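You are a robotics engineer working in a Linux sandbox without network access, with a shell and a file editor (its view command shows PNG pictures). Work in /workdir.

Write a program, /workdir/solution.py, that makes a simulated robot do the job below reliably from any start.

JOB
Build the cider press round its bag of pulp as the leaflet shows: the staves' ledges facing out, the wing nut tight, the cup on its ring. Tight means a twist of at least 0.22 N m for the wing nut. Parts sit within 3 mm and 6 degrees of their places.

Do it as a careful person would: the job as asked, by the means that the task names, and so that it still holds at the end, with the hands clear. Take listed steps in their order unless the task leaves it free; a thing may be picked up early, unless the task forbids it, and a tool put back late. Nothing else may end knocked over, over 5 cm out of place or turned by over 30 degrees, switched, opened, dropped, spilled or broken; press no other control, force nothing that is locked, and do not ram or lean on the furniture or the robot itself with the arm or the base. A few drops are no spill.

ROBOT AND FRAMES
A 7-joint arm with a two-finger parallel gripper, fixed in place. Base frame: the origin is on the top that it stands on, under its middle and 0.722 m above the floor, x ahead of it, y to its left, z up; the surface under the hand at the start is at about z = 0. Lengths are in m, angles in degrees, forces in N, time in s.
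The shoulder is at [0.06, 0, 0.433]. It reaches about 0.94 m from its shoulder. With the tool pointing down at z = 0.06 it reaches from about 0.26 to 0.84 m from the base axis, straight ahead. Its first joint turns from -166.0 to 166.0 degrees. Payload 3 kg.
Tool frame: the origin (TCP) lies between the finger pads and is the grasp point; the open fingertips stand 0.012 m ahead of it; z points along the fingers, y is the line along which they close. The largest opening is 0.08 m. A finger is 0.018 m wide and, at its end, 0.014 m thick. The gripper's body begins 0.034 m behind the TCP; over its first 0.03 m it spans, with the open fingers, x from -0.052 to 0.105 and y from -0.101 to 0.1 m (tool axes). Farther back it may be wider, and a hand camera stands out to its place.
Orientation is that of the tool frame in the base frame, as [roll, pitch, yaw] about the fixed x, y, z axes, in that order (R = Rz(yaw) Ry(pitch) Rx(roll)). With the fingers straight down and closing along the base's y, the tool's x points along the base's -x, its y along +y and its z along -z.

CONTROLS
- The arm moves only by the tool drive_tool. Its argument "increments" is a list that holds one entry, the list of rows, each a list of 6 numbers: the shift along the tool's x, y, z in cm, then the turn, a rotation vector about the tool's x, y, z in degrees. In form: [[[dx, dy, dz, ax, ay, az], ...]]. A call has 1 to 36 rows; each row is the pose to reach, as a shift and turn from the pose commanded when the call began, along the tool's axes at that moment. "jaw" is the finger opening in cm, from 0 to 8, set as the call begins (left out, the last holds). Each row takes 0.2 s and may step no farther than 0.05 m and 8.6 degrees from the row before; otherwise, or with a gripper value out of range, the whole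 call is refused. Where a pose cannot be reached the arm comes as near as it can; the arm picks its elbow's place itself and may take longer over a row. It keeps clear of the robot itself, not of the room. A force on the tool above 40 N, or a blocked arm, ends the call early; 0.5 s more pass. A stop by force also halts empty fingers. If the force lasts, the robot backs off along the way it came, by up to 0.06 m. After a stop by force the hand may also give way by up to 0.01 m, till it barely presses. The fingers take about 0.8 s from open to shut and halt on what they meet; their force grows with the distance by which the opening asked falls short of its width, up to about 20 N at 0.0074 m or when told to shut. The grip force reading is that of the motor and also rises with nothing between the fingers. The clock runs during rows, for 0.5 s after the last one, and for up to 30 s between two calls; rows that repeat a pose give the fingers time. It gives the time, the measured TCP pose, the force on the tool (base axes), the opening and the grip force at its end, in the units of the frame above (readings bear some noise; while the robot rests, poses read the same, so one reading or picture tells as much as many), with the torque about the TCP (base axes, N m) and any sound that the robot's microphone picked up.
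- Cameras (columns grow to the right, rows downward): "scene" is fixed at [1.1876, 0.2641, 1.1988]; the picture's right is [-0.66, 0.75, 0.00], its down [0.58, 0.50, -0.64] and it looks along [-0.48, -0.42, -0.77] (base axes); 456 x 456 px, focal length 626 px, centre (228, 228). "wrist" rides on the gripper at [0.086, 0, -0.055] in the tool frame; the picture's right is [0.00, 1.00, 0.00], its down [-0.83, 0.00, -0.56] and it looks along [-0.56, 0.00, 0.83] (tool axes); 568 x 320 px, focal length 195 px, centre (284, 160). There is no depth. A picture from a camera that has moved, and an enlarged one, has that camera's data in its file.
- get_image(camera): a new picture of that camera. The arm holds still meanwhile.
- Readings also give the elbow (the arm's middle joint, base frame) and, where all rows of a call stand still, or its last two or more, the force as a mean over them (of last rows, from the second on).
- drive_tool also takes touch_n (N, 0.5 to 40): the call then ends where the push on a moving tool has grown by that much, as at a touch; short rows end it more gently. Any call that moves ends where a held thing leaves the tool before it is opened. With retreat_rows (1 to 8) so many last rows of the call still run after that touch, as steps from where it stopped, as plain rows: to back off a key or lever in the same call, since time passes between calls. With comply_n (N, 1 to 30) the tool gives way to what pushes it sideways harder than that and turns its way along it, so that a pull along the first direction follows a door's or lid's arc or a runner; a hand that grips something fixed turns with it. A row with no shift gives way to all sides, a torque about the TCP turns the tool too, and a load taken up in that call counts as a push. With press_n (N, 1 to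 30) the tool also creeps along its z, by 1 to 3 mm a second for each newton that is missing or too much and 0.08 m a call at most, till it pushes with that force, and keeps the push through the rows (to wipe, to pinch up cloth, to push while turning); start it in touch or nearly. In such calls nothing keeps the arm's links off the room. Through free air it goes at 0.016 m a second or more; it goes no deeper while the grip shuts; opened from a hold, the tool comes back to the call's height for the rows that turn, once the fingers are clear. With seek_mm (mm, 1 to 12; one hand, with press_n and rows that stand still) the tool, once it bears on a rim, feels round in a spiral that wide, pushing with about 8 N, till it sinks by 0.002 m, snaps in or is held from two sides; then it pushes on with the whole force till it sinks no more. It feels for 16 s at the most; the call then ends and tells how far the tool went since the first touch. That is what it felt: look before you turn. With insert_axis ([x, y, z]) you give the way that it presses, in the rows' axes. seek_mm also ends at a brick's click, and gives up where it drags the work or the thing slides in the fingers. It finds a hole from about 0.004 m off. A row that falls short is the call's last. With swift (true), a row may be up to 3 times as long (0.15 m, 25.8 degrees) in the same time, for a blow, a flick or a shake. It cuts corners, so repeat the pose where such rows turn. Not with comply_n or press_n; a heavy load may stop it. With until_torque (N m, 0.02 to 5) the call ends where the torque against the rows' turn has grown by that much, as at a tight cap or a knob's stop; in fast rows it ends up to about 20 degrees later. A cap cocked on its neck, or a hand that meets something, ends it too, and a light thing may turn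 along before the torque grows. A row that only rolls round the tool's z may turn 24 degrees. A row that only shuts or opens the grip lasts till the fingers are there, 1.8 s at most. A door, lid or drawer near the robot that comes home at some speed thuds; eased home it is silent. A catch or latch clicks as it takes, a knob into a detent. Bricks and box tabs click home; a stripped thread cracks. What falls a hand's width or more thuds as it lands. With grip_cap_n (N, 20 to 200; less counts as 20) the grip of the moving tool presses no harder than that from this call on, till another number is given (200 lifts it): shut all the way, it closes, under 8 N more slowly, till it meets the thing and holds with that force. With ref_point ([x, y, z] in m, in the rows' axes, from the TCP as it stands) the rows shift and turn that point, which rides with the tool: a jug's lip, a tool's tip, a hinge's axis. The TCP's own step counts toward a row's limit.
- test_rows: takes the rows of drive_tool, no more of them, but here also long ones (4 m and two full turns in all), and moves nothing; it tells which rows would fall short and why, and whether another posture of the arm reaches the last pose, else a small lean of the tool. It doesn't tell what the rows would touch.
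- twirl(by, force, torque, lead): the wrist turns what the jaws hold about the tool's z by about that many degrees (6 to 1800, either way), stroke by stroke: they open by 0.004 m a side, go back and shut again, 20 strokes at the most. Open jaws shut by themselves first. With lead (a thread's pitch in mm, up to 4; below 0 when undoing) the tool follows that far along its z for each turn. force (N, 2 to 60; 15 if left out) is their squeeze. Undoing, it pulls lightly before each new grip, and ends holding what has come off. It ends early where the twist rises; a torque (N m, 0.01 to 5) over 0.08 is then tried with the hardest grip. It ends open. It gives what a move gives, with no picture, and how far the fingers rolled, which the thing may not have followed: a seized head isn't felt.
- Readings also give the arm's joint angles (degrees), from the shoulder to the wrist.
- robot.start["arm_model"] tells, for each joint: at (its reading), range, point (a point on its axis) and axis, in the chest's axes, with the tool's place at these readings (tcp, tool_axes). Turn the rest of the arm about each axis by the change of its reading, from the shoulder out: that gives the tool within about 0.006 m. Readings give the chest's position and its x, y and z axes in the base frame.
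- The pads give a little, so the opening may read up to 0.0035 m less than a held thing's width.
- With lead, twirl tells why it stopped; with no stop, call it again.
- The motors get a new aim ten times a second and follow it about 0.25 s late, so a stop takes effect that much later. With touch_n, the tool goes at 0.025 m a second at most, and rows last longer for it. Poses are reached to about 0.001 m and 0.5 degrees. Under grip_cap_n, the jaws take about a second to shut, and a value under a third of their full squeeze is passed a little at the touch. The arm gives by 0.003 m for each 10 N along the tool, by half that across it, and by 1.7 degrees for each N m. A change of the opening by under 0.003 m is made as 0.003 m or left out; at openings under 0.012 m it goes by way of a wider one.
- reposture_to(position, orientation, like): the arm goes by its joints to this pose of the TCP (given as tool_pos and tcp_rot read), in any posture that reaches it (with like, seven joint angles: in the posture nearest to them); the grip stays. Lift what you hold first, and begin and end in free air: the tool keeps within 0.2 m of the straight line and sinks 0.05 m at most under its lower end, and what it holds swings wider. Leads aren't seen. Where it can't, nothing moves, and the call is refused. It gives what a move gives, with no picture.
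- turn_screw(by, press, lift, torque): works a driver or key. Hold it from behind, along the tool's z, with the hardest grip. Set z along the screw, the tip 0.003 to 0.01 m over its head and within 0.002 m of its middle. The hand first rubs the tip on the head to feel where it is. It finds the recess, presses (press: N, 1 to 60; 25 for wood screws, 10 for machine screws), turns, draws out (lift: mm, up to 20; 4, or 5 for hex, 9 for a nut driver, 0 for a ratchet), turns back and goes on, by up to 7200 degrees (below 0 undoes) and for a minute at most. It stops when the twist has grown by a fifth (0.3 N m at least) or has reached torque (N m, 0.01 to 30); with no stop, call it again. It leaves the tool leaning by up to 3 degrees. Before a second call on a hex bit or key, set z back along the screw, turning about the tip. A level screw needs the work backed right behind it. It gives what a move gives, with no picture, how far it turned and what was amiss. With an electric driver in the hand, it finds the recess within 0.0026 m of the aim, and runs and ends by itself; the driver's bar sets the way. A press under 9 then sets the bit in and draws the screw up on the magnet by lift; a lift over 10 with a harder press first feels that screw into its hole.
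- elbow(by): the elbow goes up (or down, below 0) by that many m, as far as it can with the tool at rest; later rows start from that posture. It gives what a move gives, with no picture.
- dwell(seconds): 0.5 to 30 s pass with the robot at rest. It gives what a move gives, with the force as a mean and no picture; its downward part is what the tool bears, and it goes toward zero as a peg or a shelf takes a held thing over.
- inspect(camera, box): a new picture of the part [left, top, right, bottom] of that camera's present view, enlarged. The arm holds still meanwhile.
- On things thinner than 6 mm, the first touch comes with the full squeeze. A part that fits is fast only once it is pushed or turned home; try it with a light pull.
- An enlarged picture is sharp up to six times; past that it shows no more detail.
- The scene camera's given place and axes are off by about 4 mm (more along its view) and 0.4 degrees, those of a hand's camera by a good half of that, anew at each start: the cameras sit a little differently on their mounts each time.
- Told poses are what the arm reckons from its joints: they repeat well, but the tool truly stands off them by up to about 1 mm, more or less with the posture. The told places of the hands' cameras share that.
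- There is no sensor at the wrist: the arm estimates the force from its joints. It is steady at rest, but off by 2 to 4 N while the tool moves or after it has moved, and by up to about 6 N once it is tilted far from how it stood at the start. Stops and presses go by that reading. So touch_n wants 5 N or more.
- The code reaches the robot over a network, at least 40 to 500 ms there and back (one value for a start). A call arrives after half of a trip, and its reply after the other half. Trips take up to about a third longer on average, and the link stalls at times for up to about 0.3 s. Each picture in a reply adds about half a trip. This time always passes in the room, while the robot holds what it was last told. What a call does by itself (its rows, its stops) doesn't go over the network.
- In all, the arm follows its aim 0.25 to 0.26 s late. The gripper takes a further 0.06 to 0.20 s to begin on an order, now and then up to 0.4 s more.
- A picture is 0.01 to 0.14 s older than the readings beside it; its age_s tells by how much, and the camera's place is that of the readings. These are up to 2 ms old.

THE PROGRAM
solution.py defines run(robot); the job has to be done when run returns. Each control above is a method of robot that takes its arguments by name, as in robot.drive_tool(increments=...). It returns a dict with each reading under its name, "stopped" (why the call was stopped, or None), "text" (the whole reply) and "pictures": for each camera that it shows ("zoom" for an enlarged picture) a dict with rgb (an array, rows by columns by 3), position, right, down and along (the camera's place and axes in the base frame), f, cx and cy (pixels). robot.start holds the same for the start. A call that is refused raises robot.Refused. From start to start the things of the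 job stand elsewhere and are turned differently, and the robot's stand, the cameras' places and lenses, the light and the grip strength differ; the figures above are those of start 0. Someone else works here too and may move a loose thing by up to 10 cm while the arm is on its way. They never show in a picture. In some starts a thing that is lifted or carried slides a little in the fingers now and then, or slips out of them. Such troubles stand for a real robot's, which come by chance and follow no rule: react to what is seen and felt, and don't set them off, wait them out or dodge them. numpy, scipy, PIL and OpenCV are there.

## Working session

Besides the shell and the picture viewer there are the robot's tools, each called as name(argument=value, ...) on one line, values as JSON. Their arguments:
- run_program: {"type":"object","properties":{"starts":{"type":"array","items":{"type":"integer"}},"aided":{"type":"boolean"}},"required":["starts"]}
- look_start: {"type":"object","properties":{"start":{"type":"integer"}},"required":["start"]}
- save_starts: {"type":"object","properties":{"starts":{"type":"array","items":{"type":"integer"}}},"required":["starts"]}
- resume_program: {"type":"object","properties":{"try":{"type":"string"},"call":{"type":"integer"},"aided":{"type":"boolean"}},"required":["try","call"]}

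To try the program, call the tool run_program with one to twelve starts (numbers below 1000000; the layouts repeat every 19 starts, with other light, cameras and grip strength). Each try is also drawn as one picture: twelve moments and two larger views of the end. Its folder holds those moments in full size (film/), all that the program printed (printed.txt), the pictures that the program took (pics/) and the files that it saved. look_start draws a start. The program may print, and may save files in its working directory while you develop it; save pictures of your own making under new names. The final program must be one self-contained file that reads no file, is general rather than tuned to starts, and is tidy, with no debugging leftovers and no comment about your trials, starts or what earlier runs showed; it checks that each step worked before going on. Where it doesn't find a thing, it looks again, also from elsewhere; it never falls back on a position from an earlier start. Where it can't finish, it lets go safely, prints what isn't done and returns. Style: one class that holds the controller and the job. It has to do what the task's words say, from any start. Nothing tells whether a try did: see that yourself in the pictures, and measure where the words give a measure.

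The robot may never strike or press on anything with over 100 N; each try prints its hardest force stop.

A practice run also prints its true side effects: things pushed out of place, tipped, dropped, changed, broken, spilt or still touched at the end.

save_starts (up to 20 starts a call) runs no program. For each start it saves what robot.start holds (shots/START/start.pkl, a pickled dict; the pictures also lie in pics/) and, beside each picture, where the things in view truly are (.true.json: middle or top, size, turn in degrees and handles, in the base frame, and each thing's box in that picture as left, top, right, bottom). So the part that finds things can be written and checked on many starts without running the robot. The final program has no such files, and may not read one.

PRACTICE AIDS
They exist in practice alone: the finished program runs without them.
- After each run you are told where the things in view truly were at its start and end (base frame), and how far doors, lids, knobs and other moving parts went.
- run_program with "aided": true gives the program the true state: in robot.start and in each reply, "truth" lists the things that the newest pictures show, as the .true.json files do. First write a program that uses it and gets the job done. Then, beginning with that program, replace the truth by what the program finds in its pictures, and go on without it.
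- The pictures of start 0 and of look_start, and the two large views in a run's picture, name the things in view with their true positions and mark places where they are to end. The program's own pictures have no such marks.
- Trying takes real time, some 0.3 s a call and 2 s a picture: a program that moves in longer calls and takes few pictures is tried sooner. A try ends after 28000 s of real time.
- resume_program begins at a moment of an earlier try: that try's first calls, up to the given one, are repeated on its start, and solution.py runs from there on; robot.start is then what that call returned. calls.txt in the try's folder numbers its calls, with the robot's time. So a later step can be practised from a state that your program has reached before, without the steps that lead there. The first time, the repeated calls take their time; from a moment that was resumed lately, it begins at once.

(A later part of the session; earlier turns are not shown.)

run_program(starts=[39,40,41,42,43,44,45,46,47,48], aided=true)

```text
start 39: the program ran to its end; ended at 3097 s after 1564 calls; force stops 3, the hardest at 42 N; side effects: none; picture: runs/021_start39/film.png
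truly, at the start (base frame, m): press stand middle [0.292, 0.252, 0.12], turned -91.0 degrees; stave middle [0.151, 0.363, 0.062], turned -87.0 degrees; stave middle [0.275, 0.6, 0.062], turned -80.0 degrees; stave middle [0.409, 0.333, 0.062], turned -107.0 degrees; stave middle [0.134, 0.279, 0.062], turned 82.0 degrees; stave middle [0.154, 0.672, 0.062], turned -146.0 degrees; stave middle [0.282, 0.681, 0.062], turned -180.0 degrees; stave middle [0.06, 0.488, 0.007], turned 106.0 degrees; stave middle [0.217, 0.669, 0.062], turned -57.0 degrees; hoop middle [0.419, 0.589, 0.017], turned 19.0 degrees; half plate middle [0.198, 0.062, 0.023], turned -91.0 degrees; half plate middle [0.197, -0.02, 0.023], turned -91.0 degrees; packing block middle [0.277, -0.011, 0.019], turned -90.0 degrees; packing block middle [0.323, 0.096, 0.019], turned 6.0 degrees; iron disc middle [0.048, 0.274, 0.006], turned -62.0 degrees; enamel cup middle [0.264, -0.153, 0.027], turned -35.0 degrees
truly, at the end (base frame, m): press stand middle [0.292, 0.252, 0.12], turned -91.0 degrees; stave middle [0.336, 0.322, 0.128], turned 134.0 degrees; stave middle [0.232, 0.281, 0.128], turned -91.0 degrees; stave middle [0.25, 0.323, 0.128], turned -136.0 degrees; stave middle [0.248, 0.237, 0.128], turned -46.0 degrees; stave middle [0.293, 0.34, 0.128], turned 179.0 degrees; stave middle [0.291, 0.219, 0.128], turned 0.0 degrees; stave middle [0.353, 0.279, 0.128], turned 89.0 degrees; hoop middle [0.293, 0.278, 0.166], turned -91.0 degrees; half plate middle [0.292, 0.25, 0.169], turned -91.0 degrees; half plate middle [0.292, 0.31, 0.169], turned 89.0 degrees; packing block middle [0.312, 0.278, 0.193], turned -93.0 degrees; packing block middle [0.273, 0.28, 0.193], turned 89.0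 degrees; iron disc middle [0.292, 0.279, 0.209], turned -58.0 degrees; enamel cup middle [0.335, -0.144, 0.027], turned -12.0 degrees; wing nut middle [0.166, -0.18, 0.022], turned 76.0 degrees
Setback: the stave slipped out of the fingers.
Setback: the stave slid in the fingers.
Setback: the stave slid in the fingers.
Setback: the stave slid in the fingers.
Setback: the stave slipped out of the fingers.
Setback: the stave slipped out of the fingers.
Setback: a part was not where it had been.
Setback: the half plate slipped out of the fingers.
Setback: the half plate slipped out of the fingers.
Setback: the half plate slipped out of the fingers.
Setback: the block slipped out of the fingers.
Setback: the wing nut slipped out of the fingers.
Setback: the hand did not get where it was to go: None.
Stopped: no wing nut could be brought to its place.
Not done: wing nut not in its place, cup not in its place, wing nut not tight.

start 40: the program ran to its end; ended at 636 s after 395 calls; force stops 0; side effects: none; picture: runs/021_start40/film.png
truly, at the start (base frame, m): press stand middle [0.152, 0.377, 0.118], turned 159.0 degrees; stave middle [0.137, 0.699, 0.062], turned -136.0 degrees; stave middle [0.331, 0.771, 0.062], turned 49.0 degrees; stave middle [0.268, 0.782, 0.062], turned 2.0 degrees; stave middle [0.201, 0.775, 0.062], turned 0.0 degrees; stave middle [0.201, 0.648, 0.062], turned -74.0 degrees; stave middle [0.39, 0.529, 0.062], turned -136.0 degrees; stave middle [0.391, 0.426, 0.062], turned 139.0 degrees; stave middle [0.375, 0.473, 0.062], turned 90.0 degrees; hoop middle [0.348, 0.647, 0.017], turned -90.0 degrees; half plate middle [0.188, 0.206, 0.023], turned -102.0 degrees; half plate middle [0.195, 0.082, 0.023],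 turned -90.0 degrees; packing block middle [0.355, 0.353, 0.019], turned 77.0 degrees; packing block middle [0.392, 0.156, 0.019], turned 70.0 degrees; iron disc middle [0.294, -0.092, 0.015], turned 28.0 degrees; enamel cup middle [0.307, 0.184, 0.027], turned -108.0 degrees
truly, at the end (base frame, m): press stand middle [0.152, 0.378, 0.118], turned 159.0 degrees; stave middle [0.199, 0.425, 0.127], turned 159.0 degrees; stave middle [0.121, 0.389, 0.125], turned -110.0 degrees; stave middle [0.156, 0.311, 0.126], turned -21.0 degrees; stave middle [0.234, 0.347, 0.128], turned 69.0 degrees; stave middle [0.076, 0.661, 0.011], turned -49.0 degrees; stave middle [0.122, 0.343, 0.125], turned -65.0 degrees; stave middle [0.233, 0.393, 0.128], turned 115.0 degrees; stave middle [0.202, 0.313, 0.127], turned 24.0 degrees; hoop middle [0.348, 0.647, 0.017], turned -90.0 degrees; half plate middle [0.188, 0.206, 0.023], turned -102.0 degrees; half plate middle [0.195, 0.082, 0.023], turned -90.0 degrees; packing block middle [0.355, 0.353, 0.019], turned 77.0 degrees; packing block middle [0.392, 0.156, 0.019], turned 70.0 degrees; iron disc middle [0.294, -0.092, 0.015], turned 28.0 degrees; enamel cup middle [0.307, 0.184, 0.027], turned -108.0 degrees
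Setback: no free way for the arm.
Setback: the stave slipped out of the fingers.
Setback: the stave slipped out of the fingers.
Setback: the stave slipped out of the fingers.
Stopped: there is no way to bring a stave to its place.
Not done: stave not in its place, hoop not in its place, half plate not in its place, half plate not in its place, block not in its place, block not in its place, disc not in its place, wing nut not in its place, cup not in its place, wing nut not tight.

start 41: the program crashed; ended at 1208 s after 788 calls; force stops 0; side effects: none; picture: runs/021_start41/film.png
truly, at the start (base frame, m): press stand middle [0.376, 0.208, 0.117], turned 145.0 degrees; stave middle [0.712, 0.418, 0.062], turned -50.0 degrees; stave middle [0.637, 0.179, 0.062], turned 83.0 degrees; stave middle [0.585, 0.059, 0.062], turned 49.0 degrees; stave middle [0.64, 0.039, 0.062], turned 38.0 degrees; stave middle [0.841, 0.412, 0.062], turned -3.0 degrees; stave middle [0.807, 0.457, 0.062], turned -65.0 degrees; stave middle [0.585, 0.486, 0.016], turned -147.0 degrees; stave middle [0.563, 0.14, 0.062], turned 16.0 degrees; hoop middle [0.812, 0.228, 0.017], turned -62.0 degrees; half plate middle [0.329, 0.033, 0.023], turned -135.0 degrees; half plate middle [0.517, -0.018, 0.023], turned 55.0 degrees; packing block middle [0.383, -0.043, 0.019], turned -135.0 degrees; packing block middle [0.394, -0.158, 0.019], turned 47.0 degrees; iron disc middle [0.191, -0.194, 0.015], turned 61.0 degrees; enamel cup middle [0.262, -0.065, 0.027], turned 177.0 degrees
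truly, at the end (base frame, m): press stand middle [0.375, 0.209, 0.117], turned 145.0 degrees; stave middle [0.348, 0.228, 0.123], turned -125.0 degrees; stave middle [0.363, 0.144, 0.125], turned -35.0 degrees; stave middle [0.338, 0.183, 0.124], turned -80.0 degrees; stave middle [0.432, 0.243, 0.125], turned 145.0 degrees; stave middle [0.457, 0.204, 0.127], turned 100.0 degrees; stave middle [0.447, 0.159, 0.128], turned 55.0 degrees; stave middle [0.387, 0.253, 0.123], turned -171.0 degrees; stave middle [0.408, 0.134, 0.127], turned 10.0 degrees; hoop middle [0.394, 0.196, 0.163], turned 145.0 degrees; half plate middle [0.421, 0.179, 0.168], turned -34.0 degrees; half plate middle [0.371, 0.213, 0.165], turned 145.0 degrees; packing block middle [0.383, 0.179, 0.191], turned -36.0 degrees; packing block middle [0.407, 0.211, 0.19], turned -35.0 degrees; iron disc middle [0.463, -0.174, 0.015], turned 64.0 degrees; enamel cup middle [0.262, -0.065, 0.027], turned 177.0 degrees
Setback: the stave slipped out of the fingers.
Setback: the hoop slipped out of the fingers.
Setback: the half plate slipped out of the fingers.
Setback: the block slipped out of the fingers.
Setback: the disc slipped out of the fingers.
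solution.py:1018: RuntimeWarning: invalid value encountered in divide
  voxels = np.unravel_index(rng.choice(len(odds), count, p=odds / odds.sum()), volume.shape[:3])
Traceback (most recent call last):
  File "solution.py", line 2103, in run
    CiderPress(robot).work()
    ~~~~~~~~~~~~~~~~~~~~~~^^
  File "solution.py", line 2091, in work
    self.build()
    ~~~~~~~~~~^^
  File "solution.py", line 2068, in build
    self.fill(seat)
    ~~~~~~~~~^^^^^^
  File "solution.py", line 2031, in fill
    self.recover()
    ~~~~~~~~~~~~^^
  File "solution.py", line 2019, in recover
    self.find_again(thing)
    ~~~~~~~~~~~~~~~^^^^^^^
  File "solution.py", line 1745, in find_again
    fits += find_lost(fit.name, [fit.pose], views, cells, middle_of(fit)[2] + 0.07, known, self.mat, self.random)
            ~~~~~~~~~^^^^^^^^^^^^^^^^^^^^^^^^^^^^^^^^^^^^^^^^^^^^^^^^^^^^^^^^^^^^^^^^^^^^^^^^^^^^^^^^^^^^^^^^^^^^
  File "solution.py", line 1069, in find_lost
    fallen = filter(fits_in, [refit(t, views, known, leeway(3, 3, 4, 4), rng) for t in islice(fallen, 30)])
                                                                                       ~~~~~~^^^^^^^^^^^^
  File "solution.py", line 1068, in <genexpr>
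    fallen = filter(fits_in, (make_thing(name, at) for at in propose_fallen(name, views, cells, height, known, rng)))
                                                             ~~~~~~~~~~~~~~^^^^^^^^^^^^^^^^^^^^^^^^^^^^^^^^^^^^^^^^
  File "solution.py", line 1033, in propose_fallen
    axes, middles = swarm(shape, volume, rng, 400000)
                    ~~~~~^^^^^^^^^^^^^^^^^^^^^^^^^^^^
  File "solution.py", line 1018, in swarm
    voxels = np.unravel_index(rng.choice(len(odds), count, p=odds / odds.sum()), volume.shape[:3])
                              ~~~~~~~~~~^^^^^^^^^^^^^^^^^^^^^^^^^^^^^^^^^^^^^^^
  File "numpy/random/_generator.pyx", line 890, in numpy.random._generator.Generator.choice
ValueError: Probabilities contain NaN

start 42: the program ran to its end; ended at 704 s after 452 calls; force stops 0; side effects: none; picture: runs/021_start42/film.png
truly, at the start (base frame, m): press stand middle [0.472, 0.158, 0.12], turned 104.0 degrees; stave middle [0.732, 0.325, 0.062], turned -96.0 degrees; stave middle [0.73, 0.502, 0.062], turned -27.0 degrees; stave middle [0.642, 0.244, 0.062], turned -120.0 degrees; stave middle [0.664, 0.07, 0.062], turned 81.0 degrees; stave middle [0.572, 0.484, 0.007], turned 19.0 degrees; stave middle [0.769, 0.376, 0.062], turned 121.0 degrees; stave middle [0.691, 0.491, 0.062], turned -21.0 degrees; stave middle [0.677, 0.336, 0.062], turned -130.0 degrees; hoop middle [0.815, 0.196, 0.017], turned 172.0 degrees; half plate middle [0.324, 0.028, 0.023], turned -134.0 degrees; half plate middle [0.267, -0.03, 0.023], turned -134.0 degrees; packing block middle [0.376, -0.236, 0.019], turned 42.0 degrees; packing block middle [0.47, -0.108, 0.019], turned -128.0 degrees; iron disc middle [0.171, -0.192, 0.015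], turned 50.0 degrees; enamel cup middle [0.264, -0.123, 0.027], turned -134.0 degrees
truly, at the end (base frame, m): press stand middle [0.472, 0.158, 0.12], turned 104.0 degrees; stave middle [0.494, 0.072, 0.128], turned 15.0 degrees; stave middle [0.464, 0.189, 0.128], turned -165.0 degrees; stave middle [0.427, 0.162, 0.128], turned -121.0 degrees; stave middle [0.448, 0.079, 0.128], turned -31.0 degrees; stave middle [0.572, 0.484, 0.007], turned 19.0 degrees; stave middle [0.733, 0.426, 0.041], turned -37.0 degrees; stave middle [0.42, 0.116, 0.128], turned -76.0 degrees; stave middle [0.537, 0.146, 0.128], turned 104.0 degrees; hoop middle [0.815, 0.196, 0.017], turned 172.0 degrees; half plate middle [0.324, 0.028, 0.023], turned -134.0 degrees; half plate middle [0.267, -0.03, 0.023], turned -134.0 degrees; packing block middle [0.376, -0.236, 0.019], turned 42.0 degrees; packing block middle [0.47, -0.108, 0.019], turned -128.0 degrees; iron disc middle [0.171, -0.192, 0.015], turned 50.0 degrees; enamel cup middle [0.264, -0.123, 0.027], turned -134.0 degrees
Setback: the stave slid in the fingers.
Setback: the stave slid in the fingers.
Setback: the stave slid in the fingers.
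Setback: the stave slipped out of the fingers.
Stopped: a stave is not to be found.
Not done: stave not in its place, stave not in its place, hoop not in its place, half plate not in its place, half plate not in its place, block not in its place, block not in its place, disc not in its place, wing nut not in its place, cup not in its place, wing nut not tight.

start 43: the program ran to its end; ended at 1800 s after 1222 calls; force stops 0; side effects: cp hoop was dropped, not set down; cp nut was dropped, not set down; cp shoe was dropped, not set down; picture: runs/021_start43/film.png
truly, at the start (base frame, m): press stand middle [0.393, -0.304, 0.12], turned 180.0 degrees; stave middle [0.862, -0.275, 0.062], turned -173.0 degrees; stave middle [0.84, -0.225, 0.062], turned -105.0 degrees; stave middle [0.498, -0.068, 0.007], turned -13.0 degrees; stave middle [0.55, -0.268, 0.062], turned 109.0 degrees; stave middle [0.74, -0.163, 0.062], turned -74.0 degrees; stave middle [0.841, -0.313, 0.062], turned 47.0 degrees; stave middle [0.569, -0.094, 0.011], turned -44.0 degrees; stave middle [0.397, -0.166, 0.062], turned -17.0 degrees; hoop middle [0.643, -0.407, 0.017], turned 166.0 degrees; half plate middle [0.268, -0.134, 0.023], turned -180.0 degrees; half plate middle [0.144, -0.248, 0.023], turned 102.0 degrees; packing block middle [0.065, -0.343, 0.019], turned -89.0 degrees; packing block middle [0.126, -0.425, 0.019], turned 177.0 degrees; iron disc middle [-0.065, -0.236, 0.015], turned -169.0 degrees; enamel cup middle [0.011, -0.242, 0.027], turned 7.0 degrees
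truly, at the end (base frame, m): press stand middle [0.393, -0.304, 0.12], turned 180.0 degrees; stave middle [0.463, -0.348, 0.128], turned 45.0 degrees; stave middle [0.36, -0.305, 0.128], turned -90.0 degrees; stave middle [0.377, -0.347, 0.128], turned -46.0 degrees; stave middle [0.481, -0.305, 0.128], turned 90.0 degrees; stave middle [0.42, -0.365, 0.128], turned 0.0 degrees; stave middle [0.463, -0.262, 0.128], turned 135.0 degrees; stave middle [0.421, -0.244, 0.128], turned 180.0 degrees; stave middle [0.378, -0.262, 0.128], turned -135.0 degrees; hoop middle [0.422, -0.305, 0.166], turned 180.0 degrees; half plate middle [0.39, -0.304, 0.169], turned -180.0 degrees; half plate middle [0.451, -0.305, 0.169], turned -1.0 degrees; packing block middle [0.42, -0.324, 0.193], turned 0.0 degrees; packing block middle [0.419, -0.286, 0.193], turned -1.0 degrees; iron disc middle [0.42, -0.304, 0.209], turned -69.0 degrees; enamel cup middle [0.304, -0.305, 0.045], turned -45.0 degrees
Setback: the stave slid in the fingers.
Setback: the stave slipped out of the fingers.
Setback: the hoop slipped out of the fingers.
Setback: the hoop slipped out of the fingers.
Setback: the hoop slid in the fingers.
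Setback: a hoop does not sit as it should.
Setback: the half plate slipped out of the fingers.
Setback: the half plate slipped out of the fingers.
Setback: the disc slipped out of the fingers.
Setback: the disc slipped out of the fingers.
Setback: the wing nut slipped out of the fingers.
Setback: the wing nut slipped out of the fingers.
Setback: the wing nut slipped out of the fingers.
Setback: the wing nut slipped out of the fingers.
The press is built and its wing nut is tight.

start 44: the program ran to its end; ended at 984 s after 583 calls; force stops 0; side effects: none; picture: runs/021_start44/film.png
truly, at the start (base frame, m): press stand middle [0.3, 0.395, 0.12], turned -91.0 degrees; stave middle [0.302, 0.827, 0.062], turned -75.0 degrees; stave middle [0.147, 0.577, 0.062], turned -9.0 degrees; stave middle [0.143, 0.413, 0.062], turned -104.0 degrees; stave middle [0.181, 0.556, 0.062], turned 90.0 degrees; stave middle [0.075, 0.525, 0.016], turned -55.0 degrees; stave middle [0.303, 0.713, 0.062], turned -108.0 degrees; stave middle [0.4, 0.555, 0.062], turned -39.0 degrees; stave middle [0.175, 0.499, 0.062], turned 7.0 degrees; hoop middle [0.45, 0.708, 0.017], turned -117.0 degrees; half plate middle [0.14, 0.255, 0.023], turned -107.0 degrees; half plate middle [0.207, 0.122, 0.023], turned -91.0 degrees; packing block middle [0.392, 0.153, 0.019], turned -91.0 degrees; packing block middle [0.328, 0.134, 0.019], turned 129.0 degrees; iron disc middle [0.186, 0.033, 0.015], turned -91.0 degrees; enamel cup middle [0.145, 0.33, 0.027], turned -177.0 degrees
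truly, at the end (base frame, m): press stand middle [0.3, 0.395, 0.12], turned -91.0 degrees; stave middle [0.346, 0.465, 0.128], turned 134.0 degrees; stave middle [0.239, 0.423, 0.128], turned -91.0 degrees; stave middle [0.342, 0.379, 0.128], turned 44.0 degrees; stave middle [0.298, 0.481, 0.128], turned 179.0 degrees; stave middle [0.257, 0.466, 0.128], turned -136.0 degrees; stave middle [0.299, 0.362, 0.128], turned -1.0 degrees; stave middle [0.36, 0.422, 0.128], turned 89.0 degrees; stave middle [0.258, 0.381, 0.128], turned -46.0 degrees; hoop middle [0.272, 0.439, 0.149], turned 46.0 degrees; half plate middle [0.14, 0.255, 0.023], turned -107.0 degrees; half plate middle [0.207, 0.122, 0.023], turned -91.0 degrees; packing block middle [0.392, 0.153, 0.019], turned -91.0 degrees; packing block middle [0.328, 0.134, 0.019], turned 129.0 degrees; enamel cup middle [0.145, 0.33, 0.027], turned -177.0 degrees; wing nut middle [0.296, -0.05, 0.022], turned -165.0 degrees
Setback: the stave slipped out of the fingers.
Setback: the stave slipped out of the fingers.
Setback: the stave slipped out of the fingers.
Setback: the hoop slipped out of the fingers.
Stopped: a hoop is not to be found.
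Not done: hoop not in its place, half plate not in its place, half plate not in its place, block not in its place, block not in its place, disc not in its place, wing nut not in its place, cup not in its place, wing nut not tight.

start 45: the program ran to its end; ended at 2501 s after 1323 calls; force stops 1, the hardest at 40 N; side effects: none; picture: runs/021_start45/film.png
truly, at the start (base frame, m): press stand middle [0.349, 0.124, 0.119], turned -153.0 degrees; stave middle [0.744, 0.32, 0.062], turned -99.0 degrees; stave middle [0.509, 0.303, 0.062], turned 143.0 degrees; stave middle [0.49, 0.04, 0.062], turned 36.0 degrees; stave middle [0.537, 0.458, 0.007], turned -149.0 degrees; stave middle [0.698, 0.364, 0.062], turned -131.0 degrees; stave middle [0.529, 0.014, 0.062], turned -32.0 degrees; stave middle [0.673, 0.257, 0.062], turned -56.0 degrees; stave middle [0.523, 0.075, 0.062], turned 97.0 degrees; hoop middle [0.76, 0.129, 0.017], turned 5.0 degrees; half plate middle [0.24, -0.058, 0.023], turned -135.0 degrees; half plate middle [0.182, -0.115, 0.023], turned -135.0 degrees; packing block middle [0.417, -0.101, 0.019], turned 3.0 degrees; packing block middle [0.331, -0.222, 0.019], turned -30.0 degrees; iron disc middle [0.105, -0.164, 0.015], turned -135.0 degrees; enamel cup middle [0.156, -0.25, 0.027], turned -34.0 degrees
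truly, at the end (base frame, m): press stand middle [0.349, 0.124, 0.119], turned -153.0 degrees; stave middle [0.427, 0.165, 0.126], turned 118.0 degrees; stave middle [0.431, 0.119, 0.127], turned 73.0 degrees; stave middle [0.316, 0.156, 0.125], turned -108.0 degrees; stave middle [0.392, 0.195, 0.125], turned 162.0 degrees; stave middle [0.346, 0.191, 0.125], turned -153.0 degrees; hoop middle [0.372, 0.137, 0.164], turned -152.0 degrees; half plate middle [0.346, 0.125, 0.167], turned -153.0 degrees; half plate middle [0.398, 0.153, 0.167], turned 28.0 degrees; packing block middle [0.382, 0.122, 0.192], turned -153.0 degrees; packing block middle [0.364, 0.157, 0.191], turned -152.0 degrees; iron disc middle [0.372, 0.14, 0.207], turned 18.0 degrees; wing nut middle [0.395, -0.238, 0.023], turned 73.0 degrees
Setback: the stave slid in the fingers.
Setback: the hand did not get where it was to go: stopped in row 8: the force on the tool passed its limit at 40 N (the readings are from after the stop); the commanded pose is now the measured one.
Setback: the stave slid in the fingers.
Setback: the stave slipped out of the fingers.
Setback: the stave slid in the fingers.
Setback: the stave slipped out of the fingers.
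Setback: the hoop slipped out of the fingers.
Setback: the fingers did not close on a hoop as they should.
Setback: the fingers did not close on a hoop as they should.
Setback: the fingers did not close on a hoop as they should.
Setback: the fingers did not close on a hoop as they should.
Setback: the hoop slipped out of the fingers.
Setback: the half plate slipped out of the fingers.
Setback: the block slipped out of the fingers.
Setback: the block slipped out of the fingers.
Setback: the block slipped out of the fingers.
Setback: the disc slipped out of the fingers.
Setback: the hand did not get where it was to go: None.
Setback: the disc slipped out of the fingers.
Setback: the wing nut slipped out of the fingers.
Stopped: a wing nut is not to be found.
Not done: wing nut not in its place, cup not in its place, wing nut not tight.

start 46: the program ran to its end; ended at 1904 s after 1171 calls; force stops 1, the hardest at 40 N; side effects: none; picture: runs/021_start46/film.png
truly, at the start (base frame, m): press stand middle [0.299, 0.347, 0.12], turned -90.0 degrees; stave middle [0.136, 0.78, 0.062], turned -128.0 degrees; stave middle [0.141, 0.672, 0.062], turned -163.0 degrees; stave middle [0.204, 0.812, 0.062], turned 122.0 degrees; stave middle [0.33, 0.568, 0.062], turned -164.0 degrees; stave middle [0.418, 0.543, 0.062], turned 41.0 degrees; stave middle [0.073, 0.464, 0.016], turned -26.0 degrees; stave middle [0.455, 0.426, 0.062], turned -40.0 degrees; stave middle [0.459, 0.619, 0.062], turned -8.0 degrees; hoop middle [0.351, 0.743, 0.017], turned 79.0 degrees; half plate middle [0.12, 0.294, 0.021], turned 89.0 degrees; half plate middle [0.209, 0.074, 0.023], turned -90.0 degrees; packing block middle [0.152, 0.377, 0.019], turned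 -110.0 degrees; packing block middle [0.389, 0.098, 0.019], turned -105.0 degrees; iron disc middle [0.266, -0.004, 0.015], turned 12.0 degrees; enamel cup middle [0.251, -0.104, 0.027], turned -12.0 degrees
truly, at the end (base frame, m): press stand middle [0.3, 0.348, 0.12], turned -90.0 degrees; stave middle [0.3, 0.314, 0.128], turned 0.0 degrees; stave middle [0.301, 0.436, 0.128], turned 180.0 degrees; stave middle [0.343, 0.418, 0.128], turned 134.0 degrees; stave middle [0.343, 0.332, 0.128], turned 44.0 degrees; stave middle [0.24, 0.375, 0.128], turned -90.0 degrees; stave middle [0.258, 0.333, 0.128], turned -45.0 degrees; stave middle [0.258, 0.418, 0.128], turned -135.0 degrees; stave middle [0.361, 0.375, 0.128], turned 90.0 degrees; hoop middle [0.301, 0.376, 0.166], turned 89.0 degrees; half plate middle [0.111, 0.754, 0.013], turned 4.0 degrees; half plate middle [0.3, 0.345, 0.169], turned -90.0 degrees; packing block middle [0.153, 0.371, 0.019], turned -111.0 degrees; packing block middle [0.39, 0.098, 0.019], turned -105.0 degrees; iron disc middle [0.266, -0.004, 0.015], turned 12.0 degrees; enamel cup middle [0.251, -0.104, 0.027], turned -12.0 degrees
Setback: the stave slid in the fingers.
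Setback: the stave slipped out of the fingers.
Setback: the stave slid in the fingers.
Setback: the hoop slipped out of the fingers.
Setback: the hoop slipped out of the fingers.
Setback: the hoop slid in the fingers.
Setback: the half plate slipped out of the fingers.
Stopped: no half plate could be brought to its place.
Not done: half plate not in its place, block not in its place, block not in its place, disc not in its place, wing nut not in its place, cup not in its place, wing nut not tight.

start 47: the program ran to its end; ended at 1568 s after 1080 calls; force stops 1, the hardest at 40 N; side effects: cp nut on the floor; cp hoop was dropped, not set down; cp shoe was dropped, not set down; cp nut was dropped, not set down; picture: runs/021_start47/film.png
truly, at the start (base frame, m): press stand middle [0.375, -0.047, 0.12], turned -134.0 degrees; stave middle [0.356, 0.263, 0.016], turned -50.0 degrees; stave middle [0.415, 0.136, 0.062], turned 51.0 degrees; stave middle [0.742, 0.371, 0.007], turned -66.0 degrees; stave middle [0.532, 0.008, 0.062], turned -51.0 degrees; stave middle [0.597, 0.376, 0.062], turned -38.0 degrees; stave middle [0.464, 0.266, 0.062], turned -121.0 degrees; stave middle [0.483, 0.4, 0.007], turned 3.0 degrees; stave middle [0.373, 0.17, 0.062], turned 100.0 degrees; hoop middle [0.697, 0.121, 0.017], turned 22.0 degrees; half plate middle [0.31, 0.129, 0.023], turned 14.0 degrees; half plate middle [0.121, -0.183, 0.023], turned -134.0 degrees; packing block middle [0.381, -0.227, 0.019], turned -136.0 degrees; packing block middle [0.206, -0.009, 0.019], turned 105.0 degrees; iron disc middle [0.037, -0.364, 0.015], turned 141.0 degrees; enamel cup middle [0.092, -0.314, 0.027], turned -56.0 degrees
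truly, at the end (base frame, m): press stand middle [0.375, -0.047, 0.12], turned -134.0 degrees; stave middle [0.393, 0.034, 0.128], turned -179.0 degrees; stave middle [0.334, -0.028, 0.128], turned -89.0 degrees; stave middle [0.35, 0.015, 0.128], turned -134.0 degrees; stave middle [0.436, 0.017, 0.128], turned 136.0 degrees; stave middle [0.438, -0.068, 0.128], turned 46.0 degrees; stave middle [0.454, -0.025, 0.128], turned 91.0 degrees; hoop middle [0.394, -0.028, 0.166], turned -134.0 degrees; half plate middle [0.416, -0.005, 0.169], turned 47.0 degrees; half plate middle [0.374, -0.048, 0.169], turned -134.0 degrees; packing block middle [0.408, -0.04, 0.193], turned 45.0 degrees; packing block middle [0.381, -0.014, 0.193], turned 46.0 degrees; iron disc middle [0.394, -0.027, 0.209], turned 157.0 degrees; enamel cup middle [0.092, -0.314, 0.027], turned -56.0 degrees
Setback: the stave slipped out of the fingers.
Setback: no free way for the arm.
Setback: no free way for the arm.
Setback: the hoop slipped out of the fingers.
Setback: the half plate slipped out of the fingers.
Setback: the hand did not get where it was to go: None.
Setback: the block slipped out of the fingers.
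Setback: the disc slipped out of the fingers.
Setback: the disc slipped out of the fingers.
Setback: the wing nut slipped out of the fingers.
Setback: the wing nut slipped out of the fingers.
Stopped: a wing nut is not to be found.
Not done: wing nut not in its place, cup not in its place, wing nut not tight.

start 48: the program ran to its end; ended at 1215 s after 774 calls; force stops 3, the hardest at 51 N; side effects: none; picture: runs/021_start48/film.png
truly, at the start (base frame, m): press stand middle [0.301, 0.333, 0.12], turned -89.0 degrees; stave middle [0.071, 0.777, 0.007], turned 74.0 degrees; stave middle [0.252, 0.684, 0.062], turned 19.0 degrees; stave middle [0.448, 0.606, 0.062], turned -80.0 degrees; stave middle [0.213, 0.507, 0.062], turned -5.0 degrees; stave middle [0.205, 0.79, 0.062], turned 61.0 degrees; stave middle [0.169, 0.435, 0.062], turned -49.0 degrees; stave middle [0.081, 0.346, 0.007], turned 119.0 degrees; stave middle [0.159, 0.236, 0.062], turned 163.0 degrees; hoop middle [0.357, 0.626, 0.017], turned -89.0 degrees; half plate middle [0.213, 0.14, 0.023], turned -89.0 degrees; half plate middle [0.214, 0.058, 0.023], turned -89.0 degrees; packing block middle [0.424, 0.267, 0.019], turned -102.0 degrees; packing block middle [0.145, 0.327, 0.019], turned 25.0 degrees; iron disc middle [0.195, -0.031, 0.015], turned -89.0 degrees; enamel cup middle [0.372, 0.068, 0.027], turned 93.0 degrees
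truly, at the end (base frame, m): press stand middle [0.301, 0.333, 0.12], turned -89.0 degrees; stave middle [0.257, 0.403, 0.128], turned -135.0 degrees; stave middle [0.299, 0.421, 0.128], turned -179.0 degrees; stave middle [0.361, 0.361, 0.128], turned 91.0 degrees; stave middle [0.24, 0.36, 0.128], turned -89.0 degrees; stave middle [0.301, 0.3, 0.128], turned 1.0 degrees; stave middle [0.343, 0.404, 0.128], turned 136.0 degrees; stave middle [0.258, 0.317, 0.128], turned -44.0 degrees; stave middle [0.344, 0.318, 0.128], turned 46.0 degrees; hoop middle [0.301, 0.36, 0.166], turned 91.0 degrees; half plate middle [0.08, 0.157, 0.014], turned 137.0 degrees; half plate middle [0.301, 0.33, 0.169], turned -89.0 degrees; packing block middle [0.425, 0.267, 0.019], turned -102.0 degrees; packing block middle [0.145, 0.328, 0.019], turned 25.0 degrees; iron disc middle [0.195, -0.031, 0.015], turned -89.0 degrees; enamel cup middle [0.374, 0.069, 0.027], turned 91.0 degrees
Setback: the stave slipped out of the fingers.
Setback: the half plate slipped out of the fingers.
Stopped: a half plate is not to be found.
Not done: half plate not in its place, block not in its place, block not in its place, disc not in its place, wing nut not in its place, cup not in its place, wing nut not tight.
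```

```bash
cd /workdir; grep -c INJECT runs/021*/log.txt | tr '\n' ' ' | sed 's/runs.021_start//g; s/.log.txt//g'; echo; cat > tools/tail.sh <<'E'
#!/bin/bash
# tail.sh run pattern(last match) nlines
f=$(ls -d /workdir/runs/$1*|head -1)/log.txt; n=$(grep -n "$2" $f | tail -${4:-1} | head -1 | cut -d: -f1)
tail -n +$n $f | grep -v "swing off\|likeness\|truth\|round \|^[a-z ]* \[" | awk '/\[view/{v=$2; sub(/\]/,"",v); printf "<%s>",v; next}{print}' | sed 's/  */ /g' | cut -c1-${W:-200} | head -$3
E
chmod +x tools/tail.sh; for s in 40 42 44 45 48; do echo "--- $s"; tools/tail.sh 021_start$s "slipped out" 16; done
```

```text
39:5 40:1 41:5 42:1 43:9 44:2 45:9 46:4 47:8 48:2 
--- 40
Setback: the stave slipped out of the fingers.
 search stave 4 [['[354.2 429.7 16.8][172. 86.5 -45.9]', 0.77]]
== 528 stave stage [354. 430.5 15.5][-37.8 -90. 0. ] grip [ 9.5 0. 25. ][ -0. 60. 180.] [ 28. 51. 24. 120. 36. 19. -132.] [ 47. 73. -1. 59. 13. 76. -162.] 1.0 cpu 77
 feel None short [-0.88 0.03 0.5 ] force [-2.4 1.7 0.9]
 gripped 0.0313 0.0318 36.9 [-2.5 1.5 1.2]
 drop stage caution 1.0 room 0.0042 [ 38. 74. 14. 60. -2. 75. -156.]
 feel None short [-1.17 -0.03 0.24] force [-2. 2. -0.2]
 feel stopped in row 8: TOUCH short [-1.07 0.07 4.44] force [-1. 0. 0.7]
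== 561 stave seat [501.1 505.8 15.5][ 22. -90. 0.] grip [11.5 0. 72. ][180. 50. 0.] [ 50. 53. 2. 106. -125. 24. -30.] [ 51. 35. 5. 117. 21. 73. -162.] 1.0 cpu 78
 feel None short [0. 0.73 0.1 ] force [-1.9 -0.7 1.1]
 gripped 0.0313 0.0318 37.6 [-1.5 -0.5 1.4]
 drop seat caution 1.0 room 0.002 [ 50. 35. 6. 117. 21. 73. -162.]
 feel stopped in row 27: TOUCH short [-0.84 0.26 4.23] force [-3.8 0.7 2. ]
 seated? [-0.85 -0.11 0.23] 0 0
## state 7 time 604.2 cpu 79
Stopped: there is no way to bring a stave to its place.
--- 42
Setback: the stave slipped out of the fingers.
 search stave 3 [['[855.5 442. 21. ][-89.9 -11.5 45.6]', 0.45], ['[775.9 471.5 158.5][ 91.2 -13.9 45.7]', 0.45], ['[793.4 465. 127.7][ 91.8 -13.5 45.8]', 0.43]]
 close look stave 3 [['[775.9 471.5 158.5][ 91.2 -13.9 45.7]', 0.45], ['[793.4 465. 127.7][ 91.8 -13.5 45.8]', 0.43]]
 close look stave 3 [['[793.4 465. 127.7][ 91.8 -13.5 45.8]', 0.43], ['[878.1 427.4 20. ][-88.4 6.5 45.9]', 0.38]]
 close look stave 3 [['[878.1 427.4 20. ][-88.4 6.5 45.9]', 0.38], ['[816.9 487.5 16.6][88.8 8. 45.6]', 0.35], ['[873.9 438.4 129.4][-89.3 3.8 45.8]', 0.34]]
 search stave 3 [['[842.1 365.1 220.2][90.5 7. 45.9]', 0.48], ['[854.6 379.2 202.3][85. 14.5 38.3]', 0.48], ['[967.9 335.7 20.2][-88.7 -1.6 45.8]', 0.44]]
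 close look stave 3 [['[854.6 379.2 202.3][85. 14.5 38.3]', 0.48], ['[967.9 335.7 20.2][-88.7 -1.6 45.8]', 0.44], ['[973.5 328.4 22. ][-88.8 -7.3 45.8]', 0.41], ['[869.7 401.5 175.9][89. -7.3 45.7]', 
 close look stave 3 [['[967.9 335.7 20.2][-88.7 -1.6 45.8]', 0.44], ['[973.5 328.4 22. ][-88.8 -7.3 45.8]', 0.41], ['[869.7 401.5 175.9][89. -7.3 45.7]', 0.35], ['[898.2 402.4 21.7][90.8 -6. 45.8]', 0
 close look stave 3 [['[973.5 328.4 22. ][-88.8 -7.3 45.8]', 0.41], ['[869.7 401.5 175.9][89. -7.3 45.7]', 0.35], ['[898.2 402.4 21.7][90.8 -6. 45.8]', 0.43], ['[896.4 398.8 54.2][90.9 -6.1 45.7]', 0.
 search stave 17 [['[ 311.3 -350.5 16.1][ -85.9 -2.6 -134.9]', 0.46], ['[142.9 -56.5 32.3][-90.3 16.3 -0.7]', 0.46]]
 close look stave 4 [['[142.9 -56.5 32.3][-90.3 16.3 -0.7]', 0.46]]
 close look stave 3 []
 search stave 17 [['[138.3 63.1 25. ][ -94.6 -15.6 -179.6]', 0.65], ['[ 282.9 -322.5 28.5][ -90.9 -0.6 -134.7]', 0.5], ['[ 404. -461.1 42.9][ 89.6 -12. -132.7]', 0.47]]
 close look stave 4 [['[ 282.9 -322.5 28.5][ -90.9 -0.6 -134.7]', 0.5], ['[ 404. -461.1 42.9][ 89.6 -12. -132.7]', 0.47], ['[139.1 54.1 29.1][ -90.8 -1.9 -179.6]', 0.44]]
 close look stave 4 [['[ 404. -461.1 42.9][ 89.6 -12. -132.7]', 0.47], ['[139.1 54.1 29.1][ -90.8 -1.9 -179.6]', 0.44]]
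 close look stave 4 [['[139.1 54.1 29.1][ -90.8 -1.9 -179.6]', 0.44]]
--- 44
Setback: the hoop slipped out of the fingers.
 search hoop 4 [['[300.4 426. 157.3][ -0. 0.2 -95.8]', 0.36]]
 close look hoop 4 [['[299.6 426.9 155.7][ 0.1 -0.1 -95.3]', 0.33]]
 search hoop 4 [['[299. 425.8 156.7][ 0.5 -0.1 -84.9]', 0.35], ['[ 97.4 574.9 61.3][ 62.6 -15.4 -170. ]', 0.32], ['[ 91.5 584.5 67.1][ 78. 17.5 -177.8]', 0.32]]
 close look hoop 4 [['[ 97.4 574.9 61.3][ 62.6 -15.4 -170. ]', 0.32], ['[ 91.5 584.5 67.1][ 78. 17.5 -177.8]', 0.32], ['[302.3 422.8 154.6][ 0.4 0.2 -82.3]', 0.34]]
 close look hoop 4 [['[ 91.5 584.5 67.1][ 78. 17.5 -177.8]', 0.32], ['[302.3 422.8 154.6][ 0.4 0.2 -82.3]', 0.34]]
 close look hoop 4 [['[302.3 422.8 154.6][ 0.4 0.2 -82.3]', 0.34]]
 search hoop 15 []
 search hoop 15 []
Stopped: a hoop is not to be found.
Not done: hoop not in its place, half plate not in its place, half plate not in its place, block not in its place, block not in its place, disc not in its place, wing nut not in its place, cup not in 
## state 9 time 967.9 cpu 218
--- 45
Setback: the wing nut slipped out of the fingers.
 search wing nut 4 [['[ 240.1 -225.1 24. ][-90. 0. 92.8]', 0.84]]
== 2072 wing nut PUSH [ 240.1 -225.1 24. ][-90. 0. 92.8] to [ 266.1 -224.7 44.2][180. 0. 2.8] 0 [ -77. 37. 4. 146. -137. 3. -120.] 1.0
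 feel None short [ 0.34 -0.74 0.29] force [ 1.5 0.9 -0.1]
 dragged None [ 0.5 0.8 -0.2]
 search wing nut 3 [['[ 302.2 -221.2 24. ][-90. -0. 93.]', 0.79]]
== 2118 wing nut PUSH [ 302.2 -221.2 24. ][-90. -0. 93.] to [ 328.2 -220.7 44.2][180. 0. 3.] 0 [-40. 38. 3. 140. 133. -3. 6.] 1.0
 feel None short [ 0.59 0.11 -0.51] force [1.6 0.7 0.4]
 dragged None [ 1.1 0.6 -0.8]
 search wing nut 4 [['[ 363.5 -218.6 24. ][-90. 0. 93.1]', 0.83]]
== 2173 wing nut PUSH [ 363.5 -218.6 24. ][-90. 0. 93.1] to [ 374.6 -227.4 44.2][-180. 0. 163.1] 0 [ -42. 39. -8. 136. -133. -7. 102.] 1.0
 feel None short [ 0.03 -0.43 -0.01] force [1.9 0.8 0.3]
 dragged None [ 1.7 1.1 -1.1]
 search wing nut 4 [['[ 394.6 -229.6 51.5][ 179.4 -18.3 -106.1]', 0.39]]
 close look wing nut 4 [['[ 398. -233.5 49.2][ 179.1 -11. -102.1]', 0.38]]
 search wing nut 4 [['[ 139.8 -341.9 160.5][-91.3 2. 35.7]', 0.32], ['[ 160.2 -260.4 175.7][ -78.4 86.3 -143.5]', 0.3]]
--- 48
Setback: the half plate slipped out of the fingers.
 search half plate 3 [['[141.2 78.5 37. ][180. 0. 37.9]', 0.87]]
== 806 half plate DRAG [141.2 78.5 37. ][180. 0. 37.9] to [284.8 143.3 54.8][-163.6 26.3 3.2] 0.0 [-22. 52. 29. 146. 154. -15. 30.] 1.0
 feel stopped in row 12: TOUCH short [ 2.14 -0.09 5.05] force [ 0.3 -3. 0.3]
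 dragged None [-19. -12.5 19.6]
 search half plate 3 [['[161.4 95. 51.8][180. 41.5 37.1]', 0.9]]
== 855 half plate DRAG [161.4 95. 51.8][180. 41.5 37.1] to [321.4 204.4 49.2][168.9 -39.2 161.8] 0.08 [-63. 65. 38. 157. -71. 32. 72.] 1.0
 feel stopped in row 13: TOUCH short [0.43 0.62 0.88] force [-1.5 -2.5 1. ]
 STOP 883.6 stopped in row 16: the force on the tool passed its limit at 40 N (the readings are from after the stop); the commanded pose is now the measured one 0.08 [-2.1 -2.7 0.1]
 dragged stopped in row 16: the force on the tool passed its limit at 40 N (the readings are from after the stop); the commanded pose is now the measured one [-2.1 -2.7 0.1]
 search half plate 3 [['[154.5 102.1 51.9][179.7 41.1 27.7]', 0.9]]
== 896 half plate DRAG [154.5 102.1 51.9][179.7 41.1 27.7] to [277.8 96.5 66.2][158.7 30.4 -4.5] 0.08 [ -63. 58. 50. 162. -83. 69. -102.] 1.0
 feel stopped in row 12: TOUCH short [1.63 2.21 4.79] force [ 0.5 -1.5 2.7]
 STOP 922.0 stopped in row 19: the force on the tool passed its limit at 51 N (the readings are from after the stop); the commanded pose is now the measured one 0.08 [-2.3 -0.6 1.4]
 dragged stopped in row 19: the force on the tool passed its limit at 51 N (the readings are from after the stop); the commanded pose is now the measured one [-2.3 -0.6 1.4]
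 search half plate 3 [['[151.8 106.9 52.2][179.1 40.9 19. ]', 0.88]]
```

```bash
cd /workdir; wc -l dev/p*.py; ls runs | head -50; df -h /workdir | tail -1
```

```text
   202 dev/p1_geom.py
    69 dev/p2_arm.py
   187 dev/p3_vision.py
   108 dev/p4_shapes.py
   146 dev/p4b_grips.py
   315 dev/p5_find.py
   289 dev/p6_control.py
   244 dev/p7_plan.py
   497 dev/p8_job.py
  2057 total
019_start19
019_start20
019_start21
019_start22
019_start23
019_start24
019_start25
019_start26
019_start27
019_start28
019_start29
019_start30
020_start31
020_start32
020_start33
020_start34
020_start35
020_start36
020_start37
020_start38
021_start39
021_start40
021_start41
021_start42
021_start43
021_start44
021_start45
021_start46
021_start47
021_start48
/dev/vda        252G  5.8G   76G   8% /
```

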